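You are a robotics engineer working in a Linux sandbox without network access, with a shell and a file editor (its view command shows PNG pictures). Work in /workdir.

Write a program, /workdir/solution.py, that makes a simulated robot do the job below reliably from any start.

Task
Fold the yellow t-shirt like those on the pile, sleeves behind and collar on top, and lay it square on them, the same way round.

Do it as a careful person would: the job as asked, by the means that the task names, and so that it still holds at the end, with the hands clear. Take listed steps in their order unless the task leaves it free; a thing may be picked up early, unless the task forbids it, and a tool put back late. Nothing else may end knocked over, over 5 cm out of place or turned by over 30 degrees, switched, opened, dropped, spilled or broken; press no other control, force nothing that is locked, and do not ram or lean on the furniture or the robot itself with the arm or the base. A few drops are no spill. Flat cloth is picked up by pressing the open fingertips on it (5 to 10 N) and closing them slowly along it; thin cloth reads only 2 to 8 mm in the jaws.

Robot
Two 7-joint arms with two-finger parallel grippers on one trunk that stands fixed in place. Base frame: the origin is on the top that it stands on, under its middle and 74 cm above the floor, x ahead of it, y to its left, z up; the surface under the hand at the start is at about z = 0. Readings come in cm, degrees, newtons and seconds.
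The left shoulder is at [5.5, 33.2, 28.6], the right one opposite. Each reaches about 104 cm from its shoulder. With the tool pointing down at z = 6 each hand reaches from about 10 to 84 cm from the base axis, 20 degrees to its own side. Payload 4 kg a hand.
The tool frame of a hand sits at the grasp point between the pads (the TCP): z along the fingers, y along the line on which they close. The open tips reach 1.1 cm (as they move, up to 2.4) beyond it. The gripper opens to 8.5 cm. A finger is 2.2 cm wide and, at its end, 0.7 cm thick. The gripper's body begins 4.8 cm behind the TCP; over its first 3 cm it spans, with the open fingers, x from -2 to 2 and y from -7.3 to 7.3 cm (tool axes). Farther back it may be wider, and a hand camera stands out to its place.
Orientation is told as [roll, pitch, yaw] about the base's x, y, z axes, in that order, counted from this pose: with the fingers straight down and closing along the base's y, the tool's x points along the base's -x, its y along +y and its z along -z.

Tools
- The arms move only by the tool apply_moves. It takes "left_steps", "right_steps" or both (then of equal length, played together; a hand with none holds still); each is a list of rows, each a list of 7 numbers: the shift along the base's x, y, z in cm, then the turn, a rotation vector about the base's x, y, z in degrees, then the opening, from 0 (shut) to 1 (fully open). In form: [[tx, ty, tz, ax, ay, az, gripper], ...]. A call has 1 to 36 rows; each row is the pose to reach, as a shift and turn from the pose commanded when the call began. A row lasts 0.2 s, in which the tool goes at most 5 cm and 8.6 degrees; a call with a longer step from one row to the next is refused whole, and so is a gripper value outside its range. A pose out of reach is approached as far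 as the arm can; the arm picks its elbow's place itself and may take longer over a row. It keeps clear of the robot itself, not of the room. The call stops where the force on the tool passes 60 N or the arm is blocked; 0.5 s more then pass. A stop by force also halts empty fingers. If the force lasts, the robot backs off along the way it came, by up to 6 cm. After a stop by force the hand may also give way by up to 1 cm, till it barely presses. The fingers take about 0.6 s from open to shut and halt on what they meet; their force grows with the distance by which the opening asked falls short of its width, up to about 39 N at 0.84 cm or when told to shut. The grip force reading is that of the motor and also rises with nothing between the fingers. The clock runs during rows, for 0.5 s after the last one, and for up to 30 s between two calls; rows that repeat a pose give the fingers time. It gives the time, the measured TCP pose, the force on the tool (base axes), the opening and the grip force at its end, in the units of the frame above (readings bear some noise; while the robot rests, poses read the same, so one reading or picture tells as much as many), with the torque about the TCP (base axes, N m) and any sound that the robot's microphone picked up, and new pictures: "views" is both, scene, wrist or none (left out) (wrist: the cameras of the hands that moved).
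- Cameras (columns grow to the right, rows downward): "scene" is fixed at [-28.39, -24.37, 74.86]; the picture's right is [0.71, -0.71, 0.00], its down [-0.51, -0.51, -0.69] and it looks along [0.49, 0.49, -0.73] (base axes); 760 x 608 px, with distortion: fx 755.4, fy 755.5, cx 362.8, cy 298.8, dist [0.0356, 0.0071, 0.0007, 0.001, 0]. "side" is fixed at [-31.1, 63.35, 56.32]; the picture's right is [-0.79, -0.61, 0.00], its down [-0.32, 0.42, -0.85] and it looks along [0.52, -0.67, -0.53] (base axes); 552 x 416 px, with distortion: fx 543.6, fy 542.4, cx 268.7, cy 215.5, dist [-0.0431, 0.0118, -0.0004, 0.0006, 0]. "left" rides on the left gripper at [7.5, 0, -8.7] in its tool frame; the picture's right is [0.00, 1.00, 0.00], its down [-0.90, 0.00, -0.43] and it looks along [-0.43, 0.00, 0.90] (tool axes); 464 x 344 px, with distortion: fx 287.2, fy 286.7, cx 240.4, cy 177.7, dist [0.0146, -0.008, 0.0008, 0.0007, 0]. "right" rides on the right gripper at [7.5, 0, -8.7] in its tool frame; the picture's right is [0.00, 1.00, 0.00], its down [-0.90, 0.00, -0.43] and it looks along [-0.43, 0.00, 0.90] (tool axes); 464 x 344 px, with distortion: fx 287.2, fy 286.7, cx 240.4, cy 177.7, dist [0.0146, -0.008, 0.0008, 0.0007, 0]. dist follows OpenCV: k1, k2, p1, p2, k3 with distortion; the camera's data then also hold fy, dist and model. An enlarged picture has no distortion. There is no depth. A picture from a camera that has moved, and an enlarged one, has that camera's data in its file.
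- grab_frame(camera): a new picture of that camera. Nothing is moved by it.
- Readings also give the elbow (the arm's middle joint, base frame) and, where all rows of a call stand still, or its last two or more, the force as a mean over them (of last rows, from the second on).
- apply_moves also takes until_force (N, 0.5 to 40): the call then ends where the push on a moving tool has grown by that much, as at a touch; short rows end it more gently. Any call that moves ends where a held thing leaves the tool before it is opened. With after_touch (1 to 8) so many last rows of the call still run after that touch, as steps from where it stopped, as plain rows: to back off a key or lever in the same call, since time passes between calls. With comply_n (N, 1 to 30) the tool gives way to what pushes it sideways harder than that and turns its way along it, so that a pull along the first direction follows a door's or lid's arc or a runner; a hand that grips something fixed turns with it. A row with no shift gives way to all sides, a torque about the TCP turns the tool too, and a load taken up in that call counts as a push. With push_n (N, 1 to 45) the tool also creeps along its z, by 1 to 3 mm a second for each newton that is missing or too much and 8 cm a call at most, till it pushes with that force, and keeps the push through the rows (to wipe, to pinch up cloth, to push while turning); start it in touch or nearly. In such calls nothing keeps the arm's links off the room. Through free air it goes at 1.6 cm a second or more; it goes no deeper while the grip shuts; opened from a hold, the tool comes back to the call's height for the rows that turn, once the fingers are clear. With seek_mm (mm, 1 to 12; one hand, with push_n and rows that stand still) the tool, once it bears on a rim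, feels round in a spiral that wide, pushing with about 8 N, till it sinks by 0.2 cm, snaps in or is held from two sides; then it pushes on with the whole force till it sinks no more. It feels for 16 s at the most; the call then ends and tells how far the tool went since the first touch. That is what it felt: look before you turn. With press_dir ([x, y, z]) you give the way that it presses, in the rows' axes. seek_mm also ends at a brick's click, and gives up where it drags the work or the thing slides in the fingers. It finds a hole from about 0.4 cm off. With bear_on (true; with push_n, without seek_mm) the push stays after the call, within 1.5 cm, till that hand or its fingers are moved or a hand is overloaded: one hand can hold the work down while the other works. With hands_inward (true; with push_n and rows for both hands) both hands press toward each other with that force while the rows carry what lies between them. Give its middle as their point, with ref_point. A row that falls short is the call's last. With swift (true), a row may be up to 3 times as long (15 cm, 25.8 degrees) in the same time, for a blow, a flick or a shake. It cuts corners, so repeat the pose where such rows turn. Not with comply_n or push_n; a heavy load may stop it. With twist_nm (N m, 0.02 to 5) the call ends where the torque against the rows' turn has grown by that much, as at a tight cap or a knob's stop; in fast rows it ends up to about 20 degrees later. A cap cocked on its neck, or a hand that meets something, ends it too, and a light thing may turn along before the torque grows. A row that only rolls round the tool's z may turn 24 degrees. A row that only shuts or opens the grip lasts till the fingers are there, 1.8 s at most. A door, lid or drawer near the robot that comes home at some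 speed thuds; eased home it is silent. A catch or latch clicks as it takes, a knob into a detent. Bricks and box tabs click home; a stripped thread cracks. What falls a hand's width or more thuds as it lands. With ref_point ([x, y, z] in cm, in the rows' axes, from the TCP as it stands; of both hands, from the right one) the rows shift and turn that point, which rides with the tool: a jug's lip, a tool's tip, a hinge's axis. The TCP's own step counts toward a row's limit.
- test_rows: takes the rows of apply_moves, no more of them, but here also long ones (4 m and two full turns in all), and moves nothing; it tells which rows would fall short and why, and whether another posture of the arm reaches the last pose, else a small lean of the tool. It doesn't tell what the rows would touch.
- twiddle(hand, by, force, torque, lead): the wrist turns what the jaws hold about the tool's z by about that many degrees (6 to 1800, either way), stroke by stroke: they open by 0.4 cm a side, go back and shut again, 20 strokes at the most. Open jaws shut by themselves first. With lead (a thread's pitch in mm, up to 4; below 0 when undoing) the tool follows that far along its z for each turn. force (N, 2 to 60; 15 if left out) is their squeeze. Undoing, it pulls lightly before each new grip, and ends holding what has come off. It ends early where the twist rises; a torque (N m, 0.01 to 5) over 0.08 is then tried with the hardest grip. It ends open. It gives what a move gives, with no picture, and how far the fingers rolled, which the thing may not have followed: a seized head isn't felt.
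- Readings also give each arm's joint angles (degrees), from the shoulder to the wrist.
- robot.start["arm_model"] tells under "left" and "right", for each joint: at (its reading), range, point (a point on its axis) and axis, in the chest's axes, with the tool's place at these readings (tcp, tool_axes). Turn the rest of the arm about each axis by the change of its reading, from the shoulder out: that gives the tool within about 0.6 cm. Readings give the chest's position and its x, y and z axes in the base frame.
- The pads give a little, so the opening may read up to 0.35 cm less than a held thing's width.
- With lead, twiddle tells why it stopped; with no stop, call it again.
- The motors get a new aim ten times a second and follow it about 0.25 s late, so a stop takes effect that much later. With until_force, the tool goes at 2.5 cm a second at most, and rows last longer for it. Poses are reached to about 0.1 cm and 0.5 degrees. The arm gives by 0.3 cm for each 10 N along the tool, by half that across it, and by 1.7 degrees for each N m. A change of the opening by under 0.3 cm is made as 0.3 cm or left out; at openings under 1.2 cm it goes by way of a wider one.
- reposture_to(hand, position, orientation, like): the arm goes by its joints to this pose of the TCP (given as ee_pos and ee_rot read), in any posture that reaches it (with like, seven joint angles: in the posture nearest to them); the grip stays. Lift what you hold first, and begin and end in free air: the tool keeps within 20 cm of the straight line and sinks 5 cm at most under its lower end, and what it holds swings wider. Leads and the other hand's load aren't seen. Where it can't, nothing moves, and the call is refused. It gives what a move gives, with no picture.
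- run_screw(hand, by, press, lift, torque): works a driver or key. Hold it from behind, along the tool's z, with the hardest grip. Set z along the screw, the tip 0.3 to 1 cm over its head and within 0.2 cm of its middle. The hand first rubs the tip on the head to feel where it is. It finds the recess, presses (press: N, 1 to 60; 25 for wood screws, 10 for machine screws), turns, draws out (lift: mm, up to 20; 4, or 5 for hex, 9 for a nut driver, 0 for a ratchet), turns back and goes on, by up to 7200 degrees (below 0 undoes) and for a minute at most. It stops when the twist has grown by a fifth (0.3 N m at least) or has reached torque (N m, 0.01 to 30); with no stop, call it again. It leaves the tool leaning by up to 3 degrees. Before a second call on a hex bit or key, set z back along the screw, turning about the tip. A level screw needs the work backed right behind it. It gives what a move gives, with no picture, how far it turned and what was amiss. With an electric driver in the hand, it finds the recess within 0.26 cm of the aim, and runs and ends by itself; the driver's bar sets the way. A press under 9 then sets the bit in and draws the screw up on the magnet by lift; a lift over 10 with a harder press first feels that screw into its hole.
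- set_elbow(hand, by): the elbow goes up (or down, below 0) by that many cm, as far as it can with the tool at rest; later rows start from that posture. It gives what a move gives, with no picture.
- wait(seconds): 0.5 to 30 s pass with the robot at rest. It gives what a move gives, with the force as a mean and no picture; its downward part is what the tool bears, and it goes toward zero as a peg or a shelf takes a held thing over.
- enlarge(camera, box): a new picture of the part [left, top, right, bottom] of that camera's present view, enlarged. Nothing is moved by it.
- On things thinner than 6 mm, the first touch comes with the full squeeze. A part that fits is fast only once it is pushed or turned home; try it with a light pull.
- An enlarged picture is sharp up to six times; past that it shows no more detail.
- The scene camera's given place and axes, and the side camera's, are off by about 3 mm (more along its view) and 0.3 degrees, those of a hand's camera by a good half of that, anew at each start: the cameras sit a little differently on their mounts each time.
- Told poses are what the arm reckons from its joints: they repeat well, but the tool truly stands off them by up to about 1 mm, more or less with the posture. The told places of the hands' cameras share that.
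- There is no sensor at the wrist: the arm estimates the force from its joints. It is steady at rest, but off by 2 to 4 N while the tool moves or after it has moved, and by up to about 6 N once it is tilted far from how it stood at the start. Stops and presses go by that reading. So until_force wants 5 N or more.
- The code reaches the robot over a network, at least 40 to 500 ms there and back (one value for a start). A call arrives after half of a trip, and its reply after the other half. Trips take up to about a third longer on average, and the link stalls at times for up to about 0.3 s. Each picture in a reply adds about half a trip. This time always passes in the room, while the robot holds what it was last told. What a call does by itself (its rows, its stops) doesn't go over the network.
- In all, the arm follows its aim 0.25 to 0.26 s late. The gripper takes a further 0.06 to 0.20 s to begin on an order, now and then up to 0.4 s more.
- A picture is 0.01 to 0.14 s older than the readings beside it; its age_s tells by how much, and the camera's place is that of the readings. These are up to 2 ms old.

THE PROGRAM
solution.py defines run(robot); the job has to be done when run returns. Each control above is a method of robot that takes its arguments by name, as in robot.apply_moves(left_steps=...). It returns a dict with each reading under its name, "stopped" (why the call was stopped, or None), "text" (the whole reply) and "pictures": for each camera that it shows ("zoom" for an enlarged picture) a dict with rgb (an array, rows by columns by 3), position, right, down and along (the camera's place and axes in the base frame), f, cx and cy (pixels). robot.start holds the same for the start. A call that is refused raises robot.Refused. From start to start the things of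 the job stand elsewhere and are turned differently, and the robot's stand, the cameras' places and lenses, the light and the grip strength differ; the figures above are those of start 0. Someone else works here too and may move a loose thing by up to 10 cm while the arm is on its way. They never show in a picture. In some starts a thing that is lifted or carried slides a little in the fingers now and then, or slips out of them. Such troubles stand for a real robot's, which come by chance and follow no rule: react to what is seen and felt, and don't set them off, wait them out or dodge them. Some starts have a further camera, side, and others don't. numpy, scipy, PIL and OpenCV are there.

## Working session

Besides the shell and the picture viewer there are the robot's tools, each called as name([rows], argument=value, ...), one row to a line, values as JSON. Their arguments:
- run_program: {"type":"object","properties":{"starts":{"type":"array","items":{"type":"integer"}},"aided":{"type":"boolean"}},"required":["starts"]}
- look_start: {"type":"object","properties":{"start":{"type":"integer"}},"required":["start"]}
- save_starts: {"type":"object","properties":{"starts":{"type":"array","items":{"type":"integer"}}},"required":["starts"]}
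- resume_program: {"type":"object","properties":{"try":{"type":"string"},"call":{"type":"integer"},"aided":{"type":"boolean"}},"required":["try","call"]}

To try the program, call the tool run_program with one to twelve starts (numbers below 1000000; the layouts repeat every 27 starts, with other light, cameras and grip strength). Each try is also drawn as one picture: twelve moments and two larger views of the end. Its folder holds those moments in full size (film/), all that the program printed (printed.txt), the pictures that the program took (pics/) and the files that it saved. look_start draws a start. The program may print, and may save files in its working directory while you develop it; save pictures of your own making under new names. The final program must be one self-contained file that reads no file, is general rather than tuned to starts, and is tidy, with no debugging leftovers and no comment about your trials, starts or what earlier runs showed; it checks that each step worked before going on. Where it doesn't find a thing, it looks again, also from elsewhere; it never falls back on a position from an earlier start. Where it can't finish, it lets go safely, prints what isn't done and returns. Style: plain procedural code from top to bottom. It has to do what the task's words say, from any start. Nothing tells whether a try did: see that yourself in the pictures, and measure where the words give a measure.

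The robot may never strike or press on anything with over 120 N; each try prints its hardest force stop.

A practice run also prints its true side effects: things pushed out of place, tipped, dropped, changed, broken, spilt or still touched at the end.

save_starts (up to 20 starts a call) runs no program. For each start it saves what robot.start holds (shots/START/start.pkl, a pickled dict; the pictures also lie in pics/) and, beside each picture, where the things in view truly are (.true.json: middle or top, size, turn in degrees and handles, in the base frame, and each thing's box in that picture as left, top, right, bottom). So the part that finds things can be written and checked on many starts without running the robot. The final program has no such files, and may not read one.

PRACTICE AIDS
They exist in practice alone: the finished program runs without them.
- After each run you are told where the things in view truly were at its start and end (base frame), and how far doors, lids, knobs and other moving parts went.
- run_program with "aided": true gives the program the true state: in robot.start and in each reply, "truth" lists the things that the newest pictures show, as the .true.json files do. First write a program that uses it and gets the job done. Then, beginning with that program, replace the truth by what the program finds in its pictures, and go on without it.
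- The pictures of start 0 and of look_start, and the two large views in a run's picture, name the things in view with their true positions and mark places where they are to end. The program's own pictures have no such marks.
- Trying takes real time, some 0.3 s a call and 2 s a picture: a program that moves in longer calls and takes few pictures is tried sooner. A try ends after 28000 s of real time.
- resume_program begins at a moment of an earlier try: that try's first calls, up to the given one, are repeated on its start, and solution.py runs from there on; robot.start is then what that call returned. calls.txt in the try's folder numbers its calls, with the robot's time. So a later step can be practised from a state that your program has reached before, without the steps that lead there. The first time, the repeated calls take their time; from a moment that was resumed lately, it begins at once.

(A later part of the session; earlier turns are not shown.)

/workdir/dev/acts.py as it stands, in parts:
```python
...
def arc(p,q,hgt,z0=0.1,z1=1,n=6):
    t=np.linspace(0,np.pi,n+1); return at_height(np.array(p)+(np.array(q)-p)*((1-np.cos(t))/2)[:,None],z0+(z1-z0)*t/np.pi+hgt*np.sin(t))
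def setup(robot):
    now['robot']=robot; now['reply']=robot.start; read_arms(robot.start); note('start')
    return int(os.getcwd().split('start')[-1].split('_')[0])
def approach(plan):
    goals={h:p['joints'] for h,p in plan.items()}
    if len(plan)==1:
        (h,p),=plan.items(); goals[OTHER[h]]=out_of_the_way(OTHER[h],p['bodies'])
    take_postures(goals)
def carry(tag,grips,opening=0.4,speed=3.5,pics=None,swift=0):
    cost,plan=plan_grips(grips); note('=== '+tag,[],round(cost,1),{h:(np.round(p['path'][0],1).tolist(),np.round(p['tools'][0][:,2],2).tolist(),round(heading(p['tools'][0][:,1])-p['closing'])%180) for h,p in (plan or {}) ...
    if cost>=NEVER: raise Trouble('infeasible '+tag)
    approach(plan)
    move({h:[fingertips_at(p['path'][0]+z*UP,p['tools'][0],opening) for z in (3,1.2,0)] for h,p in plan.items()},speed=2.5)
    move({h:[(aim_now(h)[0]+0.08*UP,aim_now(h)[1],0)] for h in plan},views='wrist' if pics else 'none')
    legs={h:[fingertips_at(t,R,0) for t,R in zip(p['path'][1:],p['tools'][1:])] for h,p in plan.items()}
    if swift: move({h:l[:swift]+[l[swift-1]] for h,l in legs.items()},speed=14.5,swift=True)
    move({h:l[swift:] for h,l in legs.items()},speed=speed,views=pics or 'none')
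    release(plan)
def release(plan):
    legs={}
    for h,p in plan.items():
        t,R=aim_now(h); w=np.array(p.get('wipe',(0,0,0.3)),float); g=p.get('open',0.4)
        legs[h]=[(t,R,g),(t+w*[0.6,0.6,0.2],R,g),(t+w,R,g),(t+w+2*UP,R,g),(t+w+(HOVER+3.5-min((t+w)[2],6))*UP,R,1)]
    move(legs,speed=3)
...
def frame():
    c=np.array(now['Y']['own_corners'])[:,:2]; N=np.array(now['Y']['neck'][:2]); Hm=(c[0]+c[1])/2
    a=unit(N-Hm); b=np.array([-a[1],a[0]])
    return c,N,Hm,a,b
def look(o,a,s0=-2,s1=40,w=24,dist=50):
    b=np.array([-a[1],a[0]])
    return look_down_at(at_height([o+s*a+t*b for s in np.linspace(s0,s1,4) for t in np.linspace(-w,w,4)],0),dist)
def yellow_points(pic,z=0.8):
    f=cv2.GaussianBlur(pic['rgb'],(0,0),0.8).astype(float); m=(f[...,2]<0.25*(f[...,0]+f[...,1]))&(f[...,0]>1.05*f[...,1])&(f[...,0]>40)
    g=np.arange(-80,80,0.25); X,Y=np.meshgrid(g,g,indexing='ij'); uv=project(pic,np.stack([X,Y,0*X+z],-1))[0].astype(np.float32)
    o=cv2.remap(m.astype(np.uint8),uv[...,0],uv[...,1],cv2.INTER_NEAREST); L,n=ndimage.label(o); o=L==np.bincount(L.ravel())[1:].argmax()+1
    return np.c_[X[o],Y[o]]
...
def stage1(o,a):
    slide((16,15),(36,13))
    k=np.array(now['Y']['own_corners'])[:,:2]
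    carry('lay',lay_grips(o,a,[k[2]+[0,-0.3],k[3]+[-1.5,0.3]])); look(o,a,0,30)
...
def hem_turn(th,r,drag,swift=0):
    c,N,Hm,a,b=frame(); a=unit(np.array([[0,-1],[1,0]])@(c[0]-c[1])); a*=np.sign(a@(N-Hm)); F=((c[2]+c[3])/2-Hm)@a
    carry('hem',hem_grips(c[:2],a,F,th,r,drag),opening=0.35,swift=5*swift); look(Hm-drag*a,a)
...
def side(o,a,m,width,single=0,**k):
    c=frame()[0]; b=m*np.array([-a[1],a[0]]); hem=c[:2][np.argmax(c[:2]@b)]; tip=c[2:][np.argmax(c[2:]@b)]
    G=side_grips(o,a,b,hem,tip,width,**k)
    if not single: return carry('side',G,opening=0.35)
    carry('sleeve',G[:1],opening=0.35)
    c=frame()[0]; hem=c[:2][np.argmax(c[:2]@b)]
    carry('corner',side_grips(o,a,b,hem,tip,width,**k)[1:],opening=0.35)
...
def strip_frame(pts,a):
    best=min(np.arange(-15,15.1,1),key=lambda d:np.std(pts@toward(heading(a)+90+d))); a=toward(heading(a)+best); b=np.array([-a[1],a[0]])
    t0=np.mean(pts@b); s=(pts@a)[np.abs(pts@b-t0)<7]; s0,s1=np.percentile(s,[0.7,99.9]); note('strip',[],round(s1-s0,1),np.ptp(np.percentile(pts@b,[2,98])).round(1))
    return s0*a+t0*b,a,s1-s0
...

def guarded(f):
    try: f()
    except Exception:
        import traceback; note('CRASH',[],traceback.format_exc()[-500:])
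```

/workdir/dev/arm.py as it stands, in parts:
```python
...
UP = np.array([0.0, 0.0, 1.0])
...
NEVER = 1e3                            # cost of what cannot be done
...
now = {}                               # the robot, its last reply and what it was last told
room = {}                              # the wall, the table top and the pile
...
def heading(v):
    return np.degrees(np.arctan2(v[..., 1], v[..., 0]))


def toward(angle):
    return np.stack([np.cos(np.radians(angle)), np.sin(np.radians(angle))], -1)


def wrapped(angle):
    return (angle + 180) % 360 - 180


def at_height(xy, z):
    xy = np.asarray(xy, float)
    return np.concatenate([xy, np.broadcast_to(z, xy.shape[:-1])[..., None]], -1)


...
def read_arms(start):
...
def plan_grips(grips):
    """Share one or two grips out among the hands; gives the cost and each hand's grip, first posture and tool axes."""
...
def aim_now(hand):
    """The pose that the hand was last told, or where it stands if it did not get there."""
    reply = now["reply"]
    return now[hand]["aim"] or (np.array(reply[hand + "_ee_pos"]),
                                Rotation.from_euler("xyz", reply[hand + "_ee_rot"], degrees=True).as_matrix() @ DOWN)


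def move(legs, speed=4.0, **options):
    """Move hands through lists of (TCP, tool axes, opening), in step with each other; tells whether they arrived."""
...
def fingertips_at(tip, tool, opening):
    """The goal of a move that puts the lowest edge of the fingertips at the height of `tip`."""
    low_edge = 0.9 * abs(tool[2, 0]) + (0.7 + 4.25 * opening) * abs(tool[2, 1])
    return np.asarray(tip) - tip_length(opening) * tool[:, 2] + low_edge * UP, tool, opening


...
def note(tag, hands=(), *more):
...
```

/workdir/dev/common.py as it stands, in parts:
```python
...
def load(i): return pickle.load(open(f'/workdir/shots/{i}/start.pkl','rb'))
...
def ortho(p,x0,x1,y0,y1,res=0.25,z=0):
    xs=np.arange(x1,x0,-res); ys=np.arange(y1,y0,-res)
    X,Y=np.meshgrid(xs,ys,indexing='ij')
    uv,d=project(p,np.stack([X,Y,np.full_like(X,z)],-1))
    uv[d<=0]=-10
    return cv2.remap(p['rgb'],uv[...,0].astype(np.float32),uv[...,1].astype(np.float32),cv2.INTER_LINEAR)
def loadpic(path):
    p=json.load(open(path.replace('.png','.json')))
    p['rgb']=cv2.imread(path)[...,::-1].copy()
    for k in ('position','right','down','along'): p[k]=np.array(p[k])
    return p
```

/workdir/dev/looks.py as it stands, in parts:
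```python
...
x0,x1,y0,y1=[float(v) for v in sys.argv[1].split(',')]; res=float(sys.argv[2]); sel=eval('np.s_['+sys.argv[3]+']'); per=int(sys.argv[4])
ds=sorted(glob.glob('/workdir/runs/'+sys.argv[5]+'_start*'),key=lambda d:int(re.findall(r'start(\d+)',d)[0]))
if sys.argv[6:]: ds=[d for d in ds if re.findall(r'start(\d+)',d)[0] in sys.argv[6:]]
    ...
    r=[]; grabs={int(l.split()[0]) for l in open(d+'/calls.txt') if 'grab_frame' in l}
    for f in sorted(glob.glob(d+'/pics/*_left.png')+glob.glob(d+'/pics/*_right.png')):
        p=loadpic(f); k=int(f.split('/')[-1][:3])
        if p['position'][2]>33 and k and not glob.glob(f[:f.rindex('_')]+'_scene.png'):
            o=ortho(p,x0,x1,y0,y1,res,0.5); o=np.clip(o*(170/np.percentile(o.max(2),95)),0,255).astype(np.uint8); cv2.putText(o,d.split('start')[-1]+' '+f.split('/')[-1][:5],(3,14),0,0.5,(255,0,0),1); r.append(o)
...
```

View /workdir/dev/v.png

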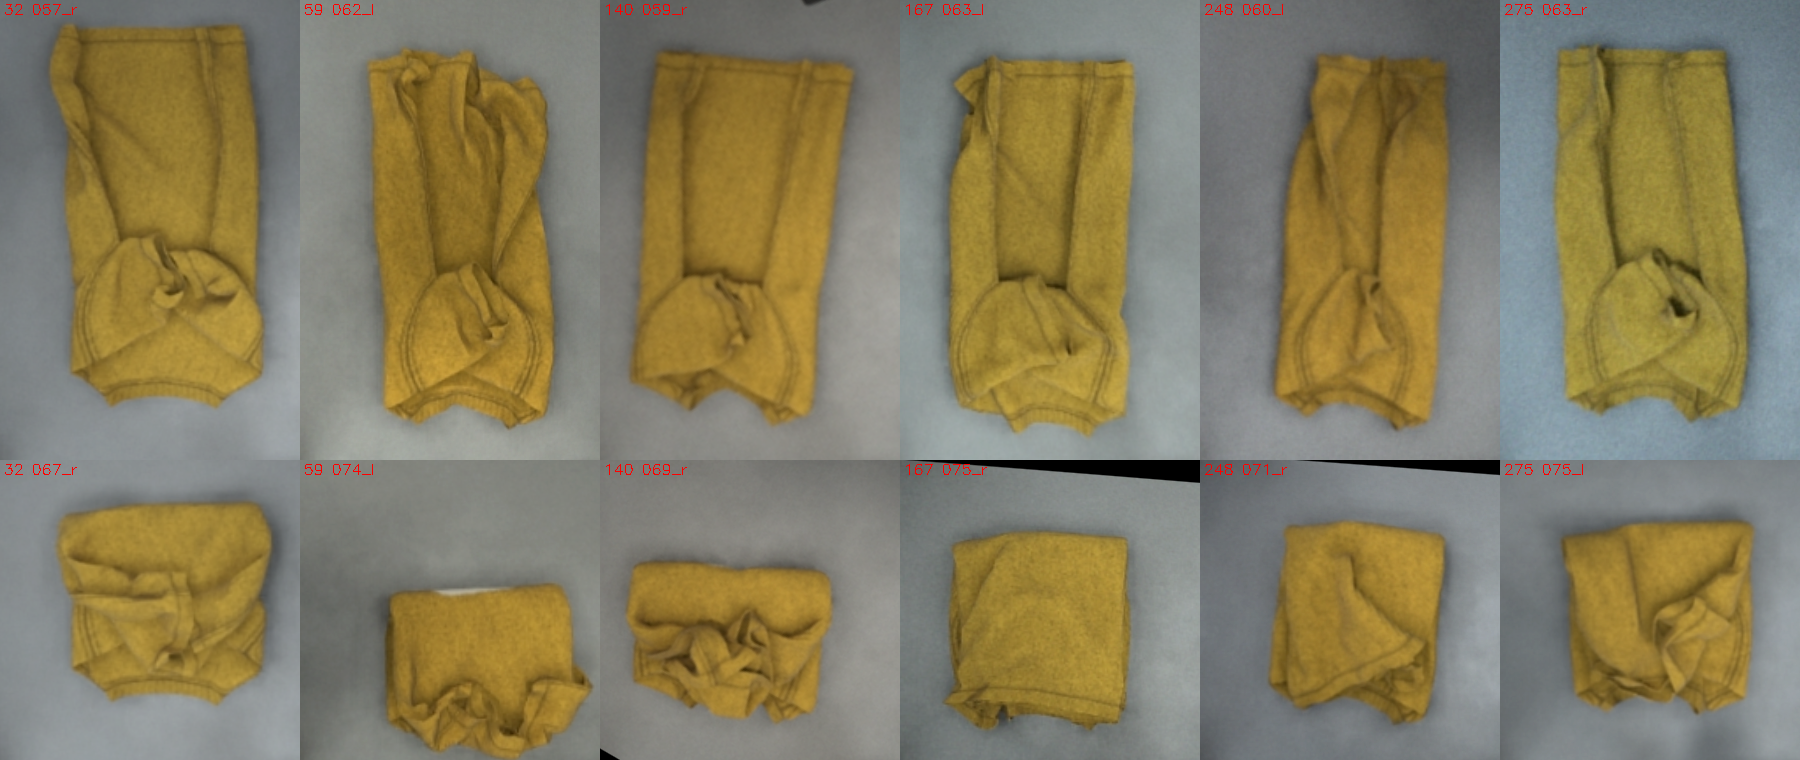

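```bash
cd /workdir; python - <<'E'
s=open('dev/acts.py').read()
s=s.replace("""    move({h:l[swift:] for h,l in legs.items()},speed=speed,views=pics or 'none')
    release(plan)""","""    k=swift; n=len(next(iter(legs.values())))
    while k<n and not move({h:l[k:] for h,l in legs.items()},speed=speed,views=pics or 'none'):
        d=sum(np.linalg.norm([g[0]-aim_now(h)[0] for g in l],axis=1) for h,l in legs.items()); k+=int(d[k:].argmin())+1
    release(plan)""")
s=s.replace("""def guarded""","""def half2(pts,a,short=4.2,deep=1.0,inset=2.2,hk=14,wipe=3.5,z0=0.15):
    o,a,L=strip_frame(pts,a); b=np.array([-a[1],a[0]]); s=(pts-o)@a; t=(pts-o)@b
    lo,hi=np.percentile(t[(s>0.5)&(s<3)],[1,99]); mid=np.mean(np.percentile(t[(s>L-12)&(s<L-4)],[1,99])); G=[]
    w=max((hi-lo)/2-inset,6)
    for m in(-1,1):
        k=(lo+hi)/2+m*w; s0=np.percentile(s[np.abs(t-k)<1],0.3)
        G.append(dict(path=arc(o+(s0+deep)*a+k*b,o+(L-short)*a+(mid+m*(w+0.2))*b,hk,z0=z0,z1=1.6),closing=heading(a),wipe=(*(a*wipe),0.7)))
    carry('half',G,opening=0.4); return o+L*a+mid*b,a
def slide_stack(p,q,cl,force=5,opening=1.0):
    cost,plan=plan_grips([dict(path=np.array([(*p,1.5),(*q,1.5)]),closing=cl,fussy=8)]); (h,g),=plan.items(); note('=== slide')
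    approach(plan)
    move({h:[fingertips_at((*p,4),g['tools'][0],opening)]})
    move({h:[fingertips_at((*p,0),g['tools'][0],opening)]},speed=1,until_force=force)
    t,R=aim_now(h); e=t+np.r_[np.subtract(q,p),0]
    move({h:[(e,R,opening),(e+9*UP,R,opening)]},speed=2)
def transfer2(pts,d,inset=2.2,deep=1.0,wipe=3,wz=0.3,over=1.0,stretch=0.2,zend=5.4,opening=0.5,two=True,end=-8.3):
    b=np.array([-d[1],d[0]]); t=pts@b; s=pts@d; s0=np.percentile(s,1); lo,hi=np.percentile(t[(s>s0+1)&(s<s0+5)],[1,99]); w=max((hi-lo)/2-inset,6)
    pc=np.array(now['Wh']['centre'][:2]); pa=toward(now['Wh']['yaw']+90); G=[]
    spin=wrapped(heading(-pa)-heading(d)); edge=np.percentile(s[np.abs(t-(lo+hi)/2)<7],0.5)*d+(lo+hi)/2*b
    for m in((-1,1) if two else (0,)):
        k=(lo+hi)/2+m*w; p=(np.percentile(s[np.abs(t-k)<1],0.3)+deep)*d+k*b
        side_=lambda f:m*(w+stretch)*toward(heading(b)+spin*f)
        Q=lambda s,z:(*(pc+s*pa+side_(1)),z)
        path=[(*p,0.3),(*(p+5*d),11),(*(p+13*d),19),(*(edge+16*d+side_(0)),27)]
        path+=[(*((edge+16*d)*(1-f)+f*(pc+(10+over)*pa)+side_(f)),27) for f in(0.25,0.5,0.75,1)]+[Q(10+over-1,22.5),Q(6,20),Q(0,16),Q(-5,11),Q(end,zend)]
        G.append(dict(path=np.array(path),closing=heading(d),open=0.4,wipe=(*(-pa*wipe),wz),spin=spin*np.array([0,0,0,0,.25,.5,.75,1,1,1,1,1,1])))
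    if two and plan_grips(G)[0]>=NEVER: return transfer2(pts,d,inset,deep,wipe,wz,over,stretch,zend,opening,False,end)
    carry('transfer',G,opening=opening); look(pc,pa,-13,13,13,36)
def guarded""")
open('dev/acts.py','w').write(s)
E
cat > solution.py <<'E'
import sys; sys.path.insert(0,'/workdir/dev')
from acts import *
HEM=[(105,24,12),(105,24,12),(110,23,12),(95,25,12),(90,26,12),(80,26,12),(105,22,12),(100,24,14),(90,29,12),(70,26,12),(100,24,10),(90,23,12)]
d=dict
SIDE=[d(),d(deep=.2),d(hk=1.1),d(deep=.2,hk=1.1),d(inset=1.2),d(deep=.4,wipe=5)]*2
HALF=[d(),d(short=5),d(deep=.5),d(hk=11),d(hk=16),d(wipe=0,short=2.5)]*2
TR=[d(),d(wipe=0.1),d(deep=.5),d(deep=1.6),d(over=3),d(zend=6.2),d(stretch=.8),d(inset=1.5),d(opening=.65,deep=1.4),d(wipe=2,wz=1.5),d(over=-1),d(opening=.35,deep=.5)]
def main(robot):
    v=setup(robot)//27%12; room['wall']=(np.array([1.,0]),59)
    a=toward(180); o=np.array([30.,13])-19.25*a
    stage1(o+9*a,a); hem_turn(*HEM[v])
    c,N,o,a,b=frame()
    side(o,a,1,17.3,**SIDE[v]); side(o,a,-1,17.3,**SIDE[v])
    top,a=half2(yellow_points(look(o,a,w=15,dist=42)),a,**HALF[v])
    pts=yellow_points(look(top,a,-23,3,w=14,dist=40),1.2)
    if v%2:
        p=pts.mean(0); q=p+[14,-2]; slide_stack(p,q,heading(a)+90*(v//2%2),[5,5,8,8,12,12][v//2])
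        pts=yellow_points(look(q,a,-13,13,w=14,dist=40),1.2)
    transfer2(pts,a,**TR[v])
def run(robot): guarded(lambda:main(robot))
E
cat /tmp/tf.py dev/fake.py dev/t6.py dev/t7.py dev/common.py
```

```text
import sys,time; sys.path.insert(0,'/workdir/dev')
from fake import *; from acts import *
rb=Fake(5); setup(rb); room['wall']=(np.array([1.,0]),59)
def setY(c,n): 
    for t in rb.r['truth']:
        if 'yellow' in t['name']: t['own_corners']=[[*p,0] for p in c]; t['neck']=[*n,0]
a=toward(180); o=np.array([30.,13])-19.25*a; b=toward(270); P=lambda s,t:o+s*a+t*b
setY([[26.6-4, 12.4], [30.2, 6.5], [38.4, 4.8], [29.7, 24.4]],[43,10]); note('x')
stage1(o+5*a,a)
setY([P(7,14),P(7,-14),P(33,22),P(33,-22)],P(25,0)); hem_turn(120,24.5,6,0)
setY([P(0,14.6),P(0,-14.6),P(28,22),P(28,-22)],P(38,0))
for k in (0,45,90): side(o,a,1,17,skew=k); side(o,a,-1,17,skew=k)
side(o,a,1,17,1);side(o,a,-1,17,1); look(o,a,w=15,dist=42)
for k in('H1','H3','H4'): carry(k,half_grips(o,a,k,38))
pts=np.array([P(s,t) for s in range(19,38) for t in range(-9,10)]); transfer(pts,a,True); strip_frame(pts,a)
# kinematic stand-in for the robot, to catch bugs before a run
import sys,os,copy; sys.path.insert(0,'/workdir/dev')
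import numpy as np, common, kin
from scipy.spatial.transform import Rotation as Rot
class Fake:
    class Refused(Exception): pass
    def __init__(s,i):
        s.start=common.load(i); s.start['truth']=list(common.truth(i).values()); s.r=dict(s.start); s.q={h:np.array(s.r[h+'_joint angles']) for h in('left','right')}
    def rep(s,dt):
        s.r=dict(s.r); s.r['t']=round(s.r['t']+dt,1)
        for h,q in s.q.items():
            p,R,_,_=kin.fk(h,q); s.r[h+'_ee_pos']=np.round(p,2).tolist(); s.r[h+'_ee_rot']=np.round(Rot.from_matrix(R@kin.R0).as_euler('xyz',degrees=True),1).tolist(); s.r[h+'_joint angles']=np.round(q,1).tolist()
        return s.r
    def reposture_to(s,hand,position,orientation,like):
        s.q[hand]=np.array(like); return s.rep(2)
    def apply_moves(s,**k):
        for h in s.q:
            if h+'_steps' in k:
                rows=np.array(k[h+'_steps']); assert len(rows)<=36; d=np.diff(np.r_[np.zeros((1,7)),rows],axis=0); assert np.linalg.norm(d[:,:3],axis=1).max()<=5
                p,R,_,_=kin.fk(h,s.q[h])
                for r in rows: s.q[h],e=kin.ik(h,s.q[h],p+r[:3],Rot.from_rotvec(r[3:6],degrees=True).as_matrix()@R)
        return s.rep(0.5+0.2*len(rows))
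    def grab_frame(s,camera): return s.r
import sys,time,os,pickle; sys.path.insert(0,'/workdir/dev'); os.chdir('/tmp')
from arm import *; import common
class Fake:
    def __init__(s,i): s.start=common.load(i)
ST={'A':(0,45,44,37,(24.2,-2.7,-53)),'B':(2,45,44,65,(41.9,-21.6,-34)),'C':(5,0,59,39.5,(29.8,-20.4,-63)),'D':(18,180,50,39,(-21,28,90))}
def arc(p,q,hgt,z0=0.1,z1=1,n=4):
    t=np.linspace(0,np.pi,n+1); return at_height(np.array(p)+(np.array(q)-p)*((1-np.cos(t))/2)[:,None],z0+(z1-z0)*t/np.pi+hgt*np.sin(t))
def actions(c,al):
    a=toward(al); b=toward(al+90); P=lambda s,t: c+(s-19.25)*a+t*b
    L=lambda pts: np.array([(*P(s,t),z) for s,t,z in pts])
    A={}
    A['lay']=[dict(path=L([(14,m*12,0.1),(8,m*16,20),(3,m*22,32),(15,m*22,15),(28,m*22,1.5)]),closing=al,fussy=0) for m in(1,-1)]
    A['hem']=[dict(path=L([(2,m*13,0.1),(10,m*13,19),(30,m*13,27),(10,m*13,19),(0,m*13,1)]),closing=al,fussy=1) for m in(1,-1)]
    for m in (1,-1): A['side%d'%m]=[dict(path=arc(P(1.5,m*14),P(1.5,m*4.5),4),closing=al+90),dict(path=arc(P(26,m*20.5),P(26,-m*2),10),closing=al+90)]
    A['half']=[dict(path=arc(P(1.5,m*6.5),P(36,m*6.5),15),closing=al) for m in(1,-1)]
    return A
def fits(c,al,st):
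    i,wh,D,e,pile=st; a=toward(al); b=toward(al+90); n=toward(wh); u=toward(wh-90)
    s,t=np.meshgrid(np.linspace(-1,38,9),np.linspace(-15,15,7)); pts=np.r_[np.c_[s.ravel(),t.ravel()],[(28,22),(28,-22),(22,18),(22,-18)]]
    Q=c+(pts[:,:1]-19.25)*a+pts[:,1:]*b; U=Q@u-e; V=Q@n-D
    ok=(V<-3)&(U<-1)&(((V>-70)&(U>-89))|((V>-52)&(U>-160)))
    for x,y,r in((0,0,7.5),(6,33,7),(6,-33,7)): ok&=np.hypot(Q[:,0]-x,Q[:,1]-y)>r
    d=Q-pile[:2]; ok&=(np.abs(d@toward(pile[2]))>11)|(np.abs(d@toward(pile[2]+90))>12)
    return ok.all()
for k in sys.argv[1]:
    st=ST[k]; rb=Fake(st[0]); now['robot']=rb; now['reply']=rb.start; read_arms(rb.start); room['wall']=(toward(st[1]),st[2])
    C=[(np.array([x,y],float),al) for x in range(-60,61,3) for y in range(-60,61,3) for al in range(0,360,15) if max(np.hypot(x-6,y-33),np.hypot(x-6,y+33))<76 and fits(np.array([x,y]),al,st)]
    print(k,len(C),flush=True); res=[]
    rng=np.random.default_rng(0); t0=time.time()
    for j in rng.permutation(len(C)):
        c,al=C[j]; A=actions(c,al); r={}
        for name in('half','lay','hem','side1','side-1'):
            r[name]=round(float(plan_grips(A[name])[0]),1)
            if sum(v>900 for v in r.values())>=2: break
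        res.append((sum(r.values())+1000*(5-len(r)),c,al,r))
        if time.time()-t0>240: break
    res.sort(key=lambda r:r[0]); print(len(res),'tested',sum(r[0]<900 for r in res),'feasible')
    for r in res[:12]: print(round(r[0],1),*r[1:])
import sys,time,os; sys.path.insert(0,'/workdir/dev'); os.chdir('/tmp/f_start5')
from fake import *; from acts import *
rb=Fake(5); setup(rb); room['wall']=(np.array([1.,0]),59); res=[]; t0=time.time()
pile=np.array([29.8,-20.4]); D=5
for al in map(int,sys.argv[1].split(',')):
  for x in range(26,39,2):
    for y in range(8,34,4):
        a=toward(al); b=toward(al+90); o=np.array([x,y])-19.25*a; P=lambda s,t:o+s*a+t*b
        Q=np.array([P(s,t) for s in range(0,39,4) for t in range(-15,16,5)]+[P(s,t) for s,t in((28,23),(28,-23),(22,19),(22,-19),(33,23),(33,-23),(43,5),(43,-5))])
        if (Q[:,0]>55).any() or (np.linalg.norm(Q-pile,axis=1)<12).any() or (np.linalg.norm(Q,axis=1)<8).any() or (np.linalg.norm(Q-[6,33],axis=1)<7).any(): continue
        r=[]
        for G in (hem_grips(np.array([P(D+1,14.6),P(D+1,-14.6)]),a,26,120,23,D+1),half_grips(o,a,'H1',38),lay_grips(P(D,0),a,[np.array((38.4,4.5)),np.array((28.2,24.7))]),side_grips(o,a,b,P(0,14.6),P(28,23),17),side_grips(o,a,-b,P(0,-14.6),P(28,-23),17),half_grips(o,a,'H2',38)):
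            r.append(round(float(plan_grips(G)[0]),1))
            if r[-1]>30: break
        res.append((sum(r)+1000*(6-len(r)),x,y,al,r))
for r in sorted(res)[:7]: print(r)
import pickle, json, glob, numpy as np, cv2
def load(i): return pickle.load(open(f'/workdir/shots/{i}/start.pkl','rb'))
def truth(i):
    T={}
    for f in glob.glob(f'/workdir/shots/{i}/pics/*.true.json'):
        for t in json.load(open(f))['things']: T[t['name']]=t
    return T
def project(p, P):
    P=np.asarray(P,float); d=P-np.asarray(p['position'])
    z=d@np.asarray(p['along']); x=d@np.asarray(p['right'])/z; y=d@np.asarray(p['down'])/z
    k=p.get('dist')
    if k is not None:
        k1,k2,p1,p2,k3=k; r2=x*x+y*y; f=1+k1*r2+k2*r2*r2+k3*r2**3
        x,y=x*f+2*p1*x*y+p2*(r2+2*x*x), y*f+p1*(r2+2*y*y)+2*p2*x*y
        z=np.where(r2>2,-1,z)
    return np.stack([p['f']*x+p['cx'],p.get('fy',p['f'])*y+p['cy']],-1), z
def ortho(p,x0,x1,y0,y1,res=0.25,z=0):
    xs=np.arange(x1,x0,-res); ys=np.arange(y1,y0,-res)
    X,Y=np.meshgrid(xs,ys,indexing='ij')
    uv,d=project(p,np.stack([X,Y,np.full_like(X,z)],-1))
    uv[d<=0]=-10
    return cv2.remap(p['rgb'],uv[...,0].astype(np.float32),uv[...,1].astype(np.float32),cv2.INTER_LINEAR)
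def loadpic(path):
    p=json.load(open(path.replace('.png','.json')))
    p['rgb']=cv2.imread(path)[...,::-1].copy()
    for k in ('position','right','down','along'): p[k]=np.array(p[k])
    return p
```

```bash
cd /workdir; cat > dev/t8.py <<'E'
import sys,time,os,pickle; sys.path.insert(0,'/workdir/dev'); os.chdir('/tmp')
from arm import *; import common
class Fake:
    def __init__(s,i): s.start=common.load(i)
ST={'A':(0,45,44,37,(24.2,-2.7,-53)),'B':(2,45,44,65,(41.9,-21.6,-34)),'C':(5,0,59,39.5,(29.8,-20.4,-63)),'D':(18,180,50,39,(-21,28,90))}
def arc(p,q,hgt,z0=0.1,z1=1,n=3):
    t=np.linspace(0,np.pi,n+1); return at_height(np.array(p)+(np.array(q)-p)*((1-np.cos(t))/2)[:,None],z0+(z1-z0)*t/np.pi+hgt*np.sin(t))
def actions(c,al):
    a=toward(al); b=toward(al+90); P=lambda s,t: c+(s-19.25)*a+t*b
    L=lambda pts: np.array([(*P(s,t),z) for s,t,z in pts])
    A={}
    A['lay']=[dict(path=L([(14,m*12,0.1),(11,m*16,20),(10,m*22,32),(20,m*22,13),(34,m*22,1.5)]),closing=al,fussy=0) for m in(1,-1)]
    A['hem']=[dict(path=L([(11,m*12,0.1),(20,m*12,19),(37,m*12,24),(15,m*12,14),(1.5,m*12,1)]),closing=al,fussy=8) for m in(1,-1)]
    for m in (1,-1): A['side%d'%m]=[dict(path=arc(P(1.8,m*14),P(1.8,m*4.5),4),closing=al+90),dict(path=arc(P(26,m*21),P(26,-m*2),10),closing=al+90)]
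    A['half']=[dict(path=arc(P(1.0,m*6.5),P(34,m*6.5),14),closing=al) for m in(1,-1)]
    return A
def fits(c,al,st):
    i,wh,D,e,pile=st; a=toward(al); b=toward(al+90); n=toward(wh); u=toward(wh-90)
    s,t=np.meshgrid(np.linspace(0,36,13),np.linspace(-14.6,14.6,11)); pts=np.r_[np.c_[s.ravel(),t.ravel()],[(28,22),(28,-22),(22,18),(22,-18),(38,5),(38,-5)]]
    Q=c+(pts[:,:1]-19.25)*a+pts[:,1:]*b; U=Q@u-e; V=Q@n-D
    ok=(V<-1)&(U<0)&(((V>-71)&(U>-90))|((V>-53)&(U>-160)))
    for x,y,r in((0,0,6),(6,33,5),(6,-33,5)): ok&=np.hypot(Q[:,0]-x,Q[:,1]-y)>r
    d=Q-pile[:2]; off=(np.abs(d@toward(pile[2]))>10)|(np.abs(d@toward(pile[2]+90))>11); ok&=off|(np.abs(pts[:,1])>10)
    return ok.all(),int((~off).sum())
if __name__=='__main__':
  for k in sys.argv[1]:
    st=ST[k]; rb=Fake(st[0]); now['robot']=rb; now['reply']=rb.start; read_arms(rb.start); room['wall']=(toward(st[1]),st[2])
    C=[(np.array([x,y],float),al) for x in range(-60,61,3) for y in range(-60,61,3) for al in range(0,360,15) if max(np.hypot(x-6,y-33),np.hypot(x-6,y+33))<80 and fits(np.array([x,y]),al,st)[0]]
    print(k,len(C),flush=True); res=[]
    rng=np.random.default_rng(0); t0=time.time()
    for j in rng.permutation(len(C)):
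        c,al=C[j]; A=actions(c,al); r={}
        for name in A: r[name]=round(float(plan_grips(A[name])[0]),1)
        res.append((c,al,fits(c,al,st)[1],r))
        if time.time()-t0>float(sys.argv[2]): break
    pickle.dump(res,open(f'/tmp/map{k}.pkl','wb')); print(len(res),'tested')
E
export OMP_NUM_THREADS=1; nohup python dev/t8.py BA 600 > /tmp/t8.log 2>&1 &
cat > /tmp/tf2.py <<'E'
import sys,time; sys.path.insert(0,'/workdir/dev')
from fake import *; from acts import *
rb=Fake(5); setup(rb); room['wall']=(np.array([1.,0]),59)
def setY(c,n): 
    for t in rb.r['truth']:
        if 'yellow' in t['name']: t['own_corners']=[[*p,0] for p in c]; t['neck']=[*n,0]
a=toward(180); o=np.array([30.,13])-19.25*a; b=toward(270); P=lambda s,t:o+s*a+t*b
setY([[26.6-4, 12.4], [30.2, 6.5], [38.4, 4.8], [29.7, 24.4]],[43,10]); note('x')
stage1(o+9*a,a)
setY([P(12,14),P(12,-14),P(37,22),P(37,-22)],P(28,0)); hem_turn(105,24,12);hem_turn(110,23,12);hem_turn(70,26,12)
top,a=half2(np.array([P(s,t) for s in np.arange(0,38,.25) for t in np.arange(-9,9,.25)]),a)
pts=np.array([P(s,t) for s in np.arange(19,38,.25) for t in np.arange(-9,9,.25)]); transfer2(pts,a); p=pts.mean(0); slide_stack(p,p+[14,-2],0);slide_stack(p,p+[14,-2],90); transfer2(pts+[14,-2],a)
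E
cd /tmp/f_start5; rm -f log.txt; python /tmp/tf2.py; grep '===' log.txt | cut -c1-200; cat /tmp/t8.log
```

```text
[0s t=7.1] === lay 6.0 {'right': ([38.4, 4.5, 0.1], [0.0, 0.0, -1.0], 0), 'left': ([28.2, 24.7, 0.1], [-0.3, -0.17, -0.94], 150)} 
[1s t=26.7] === hem 4.7 {'right': ([36.6, 1.0, 0.1], [0.0, 0.0, -1.0], 0), 'left': ([36.6, 25.0, 0.1], [0.0, 0.0, -1.0], 0)} 
[1s t=45.5] === hem 6.0 {'right': ([36.6, 1.0, 0.1], [0.0, 0.0, -1.0], 0), 'left': ([36.6, 25.0, 0.1], [0.0, 0.0, -1.0], 0)} 
[2s t=66.3] === hem 2.6 {'right': ([36.6, 1.0, 0.1], [0.0, 0.0, -1.0], 0), 'left': ([36.6, 25.0, 0.1], [0.0, 0.0, -1.0], 0)} 
[2s t=85.9] === half 4.9 {'left': ([48.2, 19.8, 0.2], [-0.0, -0.17, -0.98], 0), 'right': ([48.2, 6.4, 0.2], [0.0, 0.17, -0.98], 0)} 
[3s t=99.9] === transfer 5.9 {'left': ([29.2, 19.8, 0.3], [0.0, 0.0, -1.0], 0), 'right': ([29.2, 6.4, 0.3], [0.0, 0.17, -0.98], 0)} 
[3s t=121.1] === slide 
[3s t=128.4] === slide 
[4s t=135.7] === transfer 4.4 {'left': ([43.2, 17.8, 0.3], [-0.0, -0.17, -0.98], 0), 'right': ([43.2, 4.5, 0.3], [0.0, 0.17, -0.98], 0)} 
B 127
```

run_program(starts=[5,32,59,86,113,140,167,194,221,248,275,302], aided=true)

```text
start 5: the program ran to its end; ended at 211 s after 63 calls; force stops 0; side effects: none; picture: runs/012_start5/film.png
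truly, at the start (base frame, cm): yellow t-shirt middle [13.5, 16.2, 2.3], its own corners (two of the hem, then the upper outer ends) [[4.6, 14.3, 0.2], [11.5, 8.3, 1.5], [18.9, 7.3, 1.1], [10.0, 26.3, 0.1]], the middle of its top edge [24.2, 12.7, 1.4], 24% lying open; folded white t-shirt middle [29.8, -20.4, 3.0], turned -63.0 degrees; folded teal t-shirt middle [29.9, -19.5, 1.0], turned -66.0 degrees
truly, at the end (base frame, cm): yellow t-shirt middle [25.8, -22.1, 5.1], its own corners (two of the hem, then the upper outer ends) [[27.5, -12.5, 5.0], [34.3, -25.4, 4.3], [32.0, -22.0, 4.4], [29.4, -21.8, 4.6]], the middle of its top edge [34.6, -14.7, 4.2], 34% lying open; folded white t-shirt middle [29.8, -20.4, 3.0], turned -63.0 degrees; folded teal t-shirt middle [29.9, -19.5, 1.0], turned -66.0 degrees

start 32: the program ran to its end; ended at 231 s after 72 calls; force stops 0; side effects: none; picture: runs/012_start32/film.png
truly, at the start (base frame, cm): yellow t-shirt middle [13.5, 16.2, 2.3], its own corners (two of the hem, then the upper outer ends) [[4.6, 14.3, 0.2], [11.5, 8.3, 1.5], [18.9, 7.3, 1.1], [10.0, 26.3, 0.1]], the middle of its top edge [24.2, 12.8, 1.4], 24% lying open; folded white t-shirt middle [29.8, -20.3, 3.0], turned -63.0 degrees; folded teal t-shirt middle [29.9, -19.5, 1.0], turned -66.0 degrees
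truly, at the end (base frame, cm): yellow t-shirt middle [27.1, -21.5, 5.3], its own corners (two of the hem, then the upper outer ends) [[27.2, -10.5, 1.3], [37.4, -22.2, 4.6], [29.2, -18.7, 5.5], [29.0, -21.6, 5.1]], the middle of its top edge [36.2, -17.6, 4.2], 30% lying open; folded white t-shirt middle [29.8, -20.3, 3.0], turned -63.0 degrees; folded teal t-shirt middle [29.9, -19.5, 1.0], turned -66.0 degrees

start 59: the program ran to its end; ended at 215 s after 64 calls; force stops 0; side effects: none; picture: runs/012_start59/film.png
truly, at the start (base frame, cm): yellow t-shirt middle [13.5, 16.2, 2.3], its own corners (two of the hem, then the upper outer ends) [[4.6, 14.3, 0.2], [11.5, 8.3, 1.5], [18.9, 7.3, 1.1], [10.0, 26.3, 0.1]], the middle of its top edge [24.2, 12.7, 1.4], 24% lying open; folded white t-shirt middle [29.8, -20.4, 3.0], turned -63.0 degrees; folded teal t-shirt middle [29.9, -19.5, 1.0], turned -66.0 degrees
truly, at the end (base frame, cm): yellow t-shirt middle [26.2, -21.2, 5.3], its own corners (two of the hem, then the upper outer ends) [[25.1, -12.1, 0.8], [34.3, -23.9, 5.0], [28.2, -15.3, 5.3], [28.7, -21.5, 5.2]], the middle of its top edge [36.0, -17.7, 4.2], 31% lying open; folded white t-shirt middle [29.8, -20.4, 3.0], turned -63.0 degrees; folded teal t-shirt middle [29.9, -19.5, 1.0], turned -66.0 degrees

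start 86: the program ran to its end; ended at 211 s after 67 calls; force stops 0; side effects: none; picture: runs/012_start86/film.png
truly, at the start (base frame, cm): yellow t-shirt middle [13.5, 16.2, 2.3], its own corners (two of the hem, then the upper outer ends) [[4.6, 14.3, 0.2], [11.5, 8.3, 1.5], [18.9, 7.3, 1.1], [10.0, 26.3, 0.1]], the middle of its top edge [24.2, 12.7, 1.4], 24% lying open; folded white t-shirt middle [29.8, -20.4, 3.0], turned -63.0 degrees; folded teal t-shirt middle [29.9, -19.5, 1.0], turned -66.0 degrees
truly, at the end (base frame, cm): yellow t-shirt middle [25.5, -21.7, 5.7], its own corners (two of the hem, then the upper outer ends) [[21.7, -11.4, 8.0], [34.0, -23.6, 4.6], [28.4, -17.6, 6.9], [29.2, -25.1, 5.5]], the middle of its top edge [34.3, -16.3, 5.4], 25% lying open; folded white t-shirt middle [29.8, -20.4, 3.0], turned -63.0 degrees; folded teal t-shirt middle [29.9, -19.5, 1.0], turned -66.0 degrees

start 113: the program ran to its end; ended at 214 s after 65 calls; force stops 0; side effects: none; picture: runs/012_start113/film.png
truly, at the start (base frame, cm): yellow t-shirt middle [13.5, 16.2, 2.3], its own corners (two of the hem, then the upper outer ends) [[4.6, 14.3, 0.2], [11.5, 8.3, 1.5], [18.9, 7.3, 1.1], [10.0, 26.3, 0.1]], the middle of its top edge [24.2, 12.8, 1.4], 24% lying open; folded white t-shirt middle [29.8, -20.3, 3.0], turned -63.0 degrees; folded teal t-shirt middle [29.9, -19.5, 1.0], turned -66.0 degrees
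truly, at the end (base frame, cm): yellow t-shirt middle [26.3, -21.5, 5.3], its own corners (two of the hem, then the upper outer ends) [[27.4, -10.3, 2.9], [34.2, -23.8, 4.2], [28.3, -17.2, 5.4], [29.2, -22.4, 5.0]], the middle of its top edge [36.2, -17.4, 4.2], 31% lying open; folded white t-shirt middle [29.8, -20.3, 3.0], turned -63.0 degrees; folded teal t-shirt middle [29.9, -19.5, 1.0], turned -66.0 degrees

start 140: the program ran to its end; ended at 220 s after 69 calls; force stops 0; side effects: none; picture: runs/012_start140/film.png
truly, at the start (base frame, cm): yellow t-shirt middle [13.5, 16.2, 2.3], its own corners (two of the hem, then the upper outer ends) [[4.6, 14.3, 0.2], [11.5, 8.3, 1.5], [18.9, 7.3, 1.1], [10.0, 26.3, 0.1]], the middle of its top edge [24.2, 12.8, 1.4], 24% lying open; folded white t-shirt middle [29.8, -20.3, 3.0], turned -63.0 degrees; folded teal t-shirt middle [29.9, -19.5, 1.0], turned -66.0 degrees
truly, at the end (base frame, cm): yellow t-shirt middle [26.4, -22.0, 5.3], its own corners (two of the hem, then the upper outer ends) [[27.5, -9.9, 3.4], [36.6, -27.7, 3.8], [27.3, -17.0, 5.7], [29.6, -20.5, 5.1]], the middle of its top edge [35.0, -16.6, 4.2], 31% lying open; folded white t-shirt middle [29.8, -20.3, 3.0], turned -63.0 degrees; folded teal t-shirt middle [29.9, -19.5, 1.0], turned -66.0 degrees

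start 167: the program ran to its end; ended at 204 s after 62 calls; force stops 0; side effects: none; picture: runs/012_start167/film.png
truly, at the start (base frame, cm): yellow t-shirt middle [13.5, 16.2, 2.3], its own corners (two of the hem, then the upper outer ends) [[4.6, 14.3, 0.2], [11.5, 8.3, 1.5], [18.9, 7.3, 1.1], [10.0, 26.3, 0.1]], the middle of its top edge [24.2, 12.8, 1.4], 24% lying open; folded white t-shirt middle [29.8, -20.3, 3.0], turned -63.0 degrees; folded teal t-shirt middle [29.9, -19.5, 1.0], turned -66.0 degrees
truly, at the end (base frame, cm): yellow t-shirt middle [26.7, -22.5, 5.3], its own corners (two of the hem, then the upper outer ends) [[29.8, -10.1, 4.9], [36.9, -26.8, 4.2], [29.5, -22.8, 6.4], [28.4, -24.1, 4.5]], the middle of its top edge [35.6, -18.8, 4.2], 31% lying open; folded white t-shirt middle [29.8, -20.4, 3.0], turned -63.0 degrees; folded teal t-shirt middle [29.9, -19.5, 1.0], turned -66.0 degrees

start 194: the program ran to its end; ended at 226 s after 67 calls; force stops 0; side effects: none; picture: runs/012_start194/film.png
truly, at the start (base frame, cm): yellow t-shirt middle [13.5, 16.2, 2.3], its own corners (two of the hem, then the upper outer ends) [[4.6, 14.3, 0.2], [11.5, 8.3, 1.5], [18.9, 7.3, 1.1], [10.0, 26.3, 0.1]], the middle of its top edge [24.2, 12.7, 1.4], 24% lying open; folded white t-shirt middle [29.8, -20.4, 3.0], turned -63.0 degrees; folded teal t-shirt middle [29.9, -19.5, 1.0], turned -66.0 degrees
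truly, at the end (base frame, cm): yellow t-shirt middle [26.4, -21.8, 5.2], its own corners (two of the hem, then the upper outer ends) [[25.5, -10.6, 2.0], [34.6, -24.0, 5.1], [30.4, -18.9, 5.5], [29.0, -20.5, 4.9]], the middle of its top edge [35.0, -17.1, 4.2], 32% lying open; folded white t-shirt middle [29.8, -20.4, 3.0], turned -63.0 degrees; folded teal t-shirt middle [29.9, -19.5, 1.0], turned -66.0 degrees

start 221: the program ran to its end; ended at 197 s after 61 calls; force stops 0; side effects: none; picture: runs/012_start221/film.png
truly, at the start (base frame, cm): yellow t-shirt middle [13.5, 16.2, 2.3], its own corners (two of the hem, then the upper outer ends) [[4.6, 14.3, 0.2], [11.5, 8.3, 1.5], [18.9, 7.3, 1.1], [10.0, 26.3, 0.1]], the middle of its top edge [24.2, 12.8, 1.4], 24% lying open; folded white t-shirt middle [29.8, -20.3, 3.0], turned -63.0 degrees; folded teal t-shirt middle [29.9, -19.5, 1.0], turned -66.0 degrees
truly, at the end (base frame, cm): yellow t-shirt middle [24.9, -23.3, 4.9], its own corners (two of the hem, then the upper outer ends) [[23.4, -13.7, 3.0], [29.6, -27.3, 4.8], [30.5, -18.7, 4.3], [26.7, -22.5, 4.4]], the middle of its top edge [35.0, -17.3, 4.2], 31% lying open; folded white t-shirt middle [29.8, -20.4, 3.0], turned -63.0 degrees; folded teal t-shirt middle [29.9, -19.5, 1.0], turned -66.0 degrees

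start 248: the program ran to its end; ended at 228 s after 70 calls; force stops 0; side effects: none; picture: runs/012_start248/film.png
truly, at the start (base frame, cm): yellow t-shirt middle [13.5, 16.2, 2.3], its own corners (two of the hem, then the upper outer ends) [[4.6, 14.3, 0.2], [11.5, 8.3, 1.5], [18.9, 7.3, 1.1], [10.0, 26.3, 0.1]], the middle of its top edge [24.2, 12.8, 1.4], 24% lying open; folded white t-shirt middle [29.8, -20.3, 3.0], turned -63.0 degrees; folded teal t-shirt middle [29.9, -19.5, 1.0], turned -66.0 degrees
truly, at the end (base frame, cm): yellow t-shirt middle [27.2, -21.8, 5.5], its own corners (two of the hem, then the upper outer ends) [[26.5, -11.0, 1.7], [37.6, -26.3, 5.2], [28.8, -16.8, 5.9], [30.0, -22.8, 5.3]], the middle of its top edge [35.1, -18.0, 4.2], 29% lying open; folded white t-shirt middle [29.8, -20.3, 3.0], turned -63.0 degrees; folded teal t-shirt middle [29.9, -19.5, 1.0], turned -66.0 degrees

start 275: the program ran to its end; ended at 231 s after 64 calls; force stops 0; side effects: none; picture: runs/012_start275/film.png
truly, at the start (base frame, cm): yellow t-shirt middle [13.5, 16.2, 2.3], its own corners (two of the hem, then the upper outer ends) [[4.6, 14.3, 0.2], [11.5, 8.3, 1.5], [18.9, 7.3, 1.1], [10.0, 26.3, 0.1]], the middle of its top edge [24.2, 12.8, 1.4], 24% lying open; folded white t-shirt middle [29.8, -20.3, 3.0], turned -63.0 degrees; folded teal t-shirt middle [29.9, -19.5, 1.0], turned -66.0 degrees
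truly, at the end (base frame, cm): yellow t-shirt middle [26.6, -22.1, 5.5], its own corners (two of the hem, then the upper outer ends) [[29.9, -12.0, 5.8], [35.8, -25.7, 5.0], [28.9, -17.8, 6.4], [30.7, -22.1, 4.8]], the middle of its top edge [34.5, -18.5, 4.2], 28% lying open; folded white t-shirt middle [29.8, -20.4, 3.0], turned -63.0 degrees; folded teal t-shirt middle [29.9, -19.5, 1.0], turned -66.0 degrees

start 302: the program ran to its end; ended at 203 s after 67 calls; force stops 0; side effects: none; picture: runs/012_start302/film.png
truly, at the start (base frame, cm): yellow t-shirt middle [13.5, 16.2, 2.3], its own corners (two of the hem, then the upper outer ends) [[4.6, 14.3, 0.2], [11.5, 8.3, 1.5], [18.9, 7.3, 1.1], [10.0, 26.3, 0.1]], the middle of its top edge [24.2, 12.8, 1.4], 24% lying open; folded white t-shirt middle [29.8, -20.3, 3.0], turned -63.0 degrees; folded teal t-shirt middle [29.9, -19.5, 1.0], turned -66.0 degrees
truly, at the end (base frame, cm): yellow t-shirt middle [30.2, -20.2, 5.0], its own corners (two of the hem, then the upper outer ends) [[32.0, -9.5, 2.5], [37.4, -26.1, 0.5], [38.8, -20.7, 4.8], [34.6, -14.2, 5.6]], the middle of its top edge [35.8, -14.6, 6.2], 35% lying open; folded white t-shirt middle [29.8, -20.3, 3.0], turned -63.0 degrees; folded teal t-shirt middle [29.9, -19.5, 1.0], turned -66.0 degrees
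```

```bash
cd /workdir; cat /tmp/t8.log; grep -h -A6 CRASH runs/012_*/log.txt | cut -c1-200 | head; grep -h SHORT runs/012_*/log.txt | cut -c1-200|head -5; cat > dev/story.py <<'E'
import sys,glob,re; sys.path.insert(0,'/workdir/dev')
from common import *
# each look of a run, as a top view centred on the yellow:  runprefix slice size(cm) px per_row [starts]
sel=eval('np.s_['+sys.argv[2]+']'); S=float(sys.argv[3]); px=int(sys.argv[4]); per=int(sys.argv[5]); rows=[]
ds=sorted(glob.glob('/workdir/runs/'+sys.argv[1]+'_start*'),key=lambda d:int(re.findall(r'start(\d+)',d)[0]))
if sys.argv[6:]: ds=[d for d in ds if re.findall(r'start(\d+)',d)[0] in sys.argv[6:]]
for d in ds:
    r=[]
    for f in sorted(glob.glob(d+'/pics/*_left.png')+glob.glob(d+'/pics/*_right.png')):
        p=loadpic(f); k=int(f.split('/')[-1][:3])
        if p['position'][2]>27 and k and not glob.glob(f[:f.rindex('_')]+'_scene.png'): r.append((p,k))
    o=[]
    for p,k in (r[sel] if isinstance(sel,slice) else [r[i] for i in np.atleast_1d(sel) if -len(r)<=i<len(r)]):
        g=ortho(p,-80,80,-80,80,0.5,2).astype(float); m=(g[...,2]<0.25*(g[...,0]+g[...,1]))&(g[...,0]>1.05*g[...,1])&(g[...,0]>40)
        i,j=np.nonzero(m); c=80-0.5*np.array([np.percentile(i,[1,99]).mean(),np.percentile(j,[1,99]).mean()]) if len(i) else p['position'][:2]
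        v=cv2.resize(ortho(p,c[0]-S/2,c[0]+S/2,c[1]-S/2,c[1]+S/2,S/px,2),(px,px)); v=np.clip(v*(185/max(1,np.percentile(v.max(2),95))),0,255).astype(np.uint8)
        cv2.putText(v,d.split('start')[-1]+' '+str(k),(3,14),0,0.5,(255,0,0),1); o.append(v)
    rows.append(o)
n=max(map(len,rows)); z=np.zeros((px,px,3),np.uint8); rows=[np.hstack(r+[z]*(n-len(r))) for r in rows]
while len(rows)%per: rows.append(0*rows[0])
cv2.imwrite('/workdir/dev/v.png',np.vstack([np.hstack(rows[k:k+per]) for k in range(0,len(rows),per)])[...,::-1])
E
python dev/story.py 012 1,2,3,-1 48 235 2
```

```text
B 127
127 tested
A 554
554 tested
     SHORT ["left hand out of reach, approached as far as the arm can: row 3 (row 3: the arm would meet the robot's body; short by 0.3 cm and 0.0 degrees)"]
     SHORT ["left hand out of reach, approached as far as the arm can: row 25 (row 25: the arm would meet the robot's body; short by 0.5 cm and 1.0 degrees)"]
     SHORT ["left hand out of reach, approached as far as the arm can: row 4 (row 4: the arm would meet the robot's body; short by 2.3 cm and 0.0 degrees)"]
     SHORT ["left hand out of reach, approached as far as the arm can: row 4 (row 4: the arm would meet the robot's body; short by 2.2 cm and 0.0 degrees)"]
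     SHORT ["left hand out of reach, approached as far as the arm can: row 4 (row 4: the arm would meet the robot's body; short by 2.2 cm and 0.0 degrees)"]
```

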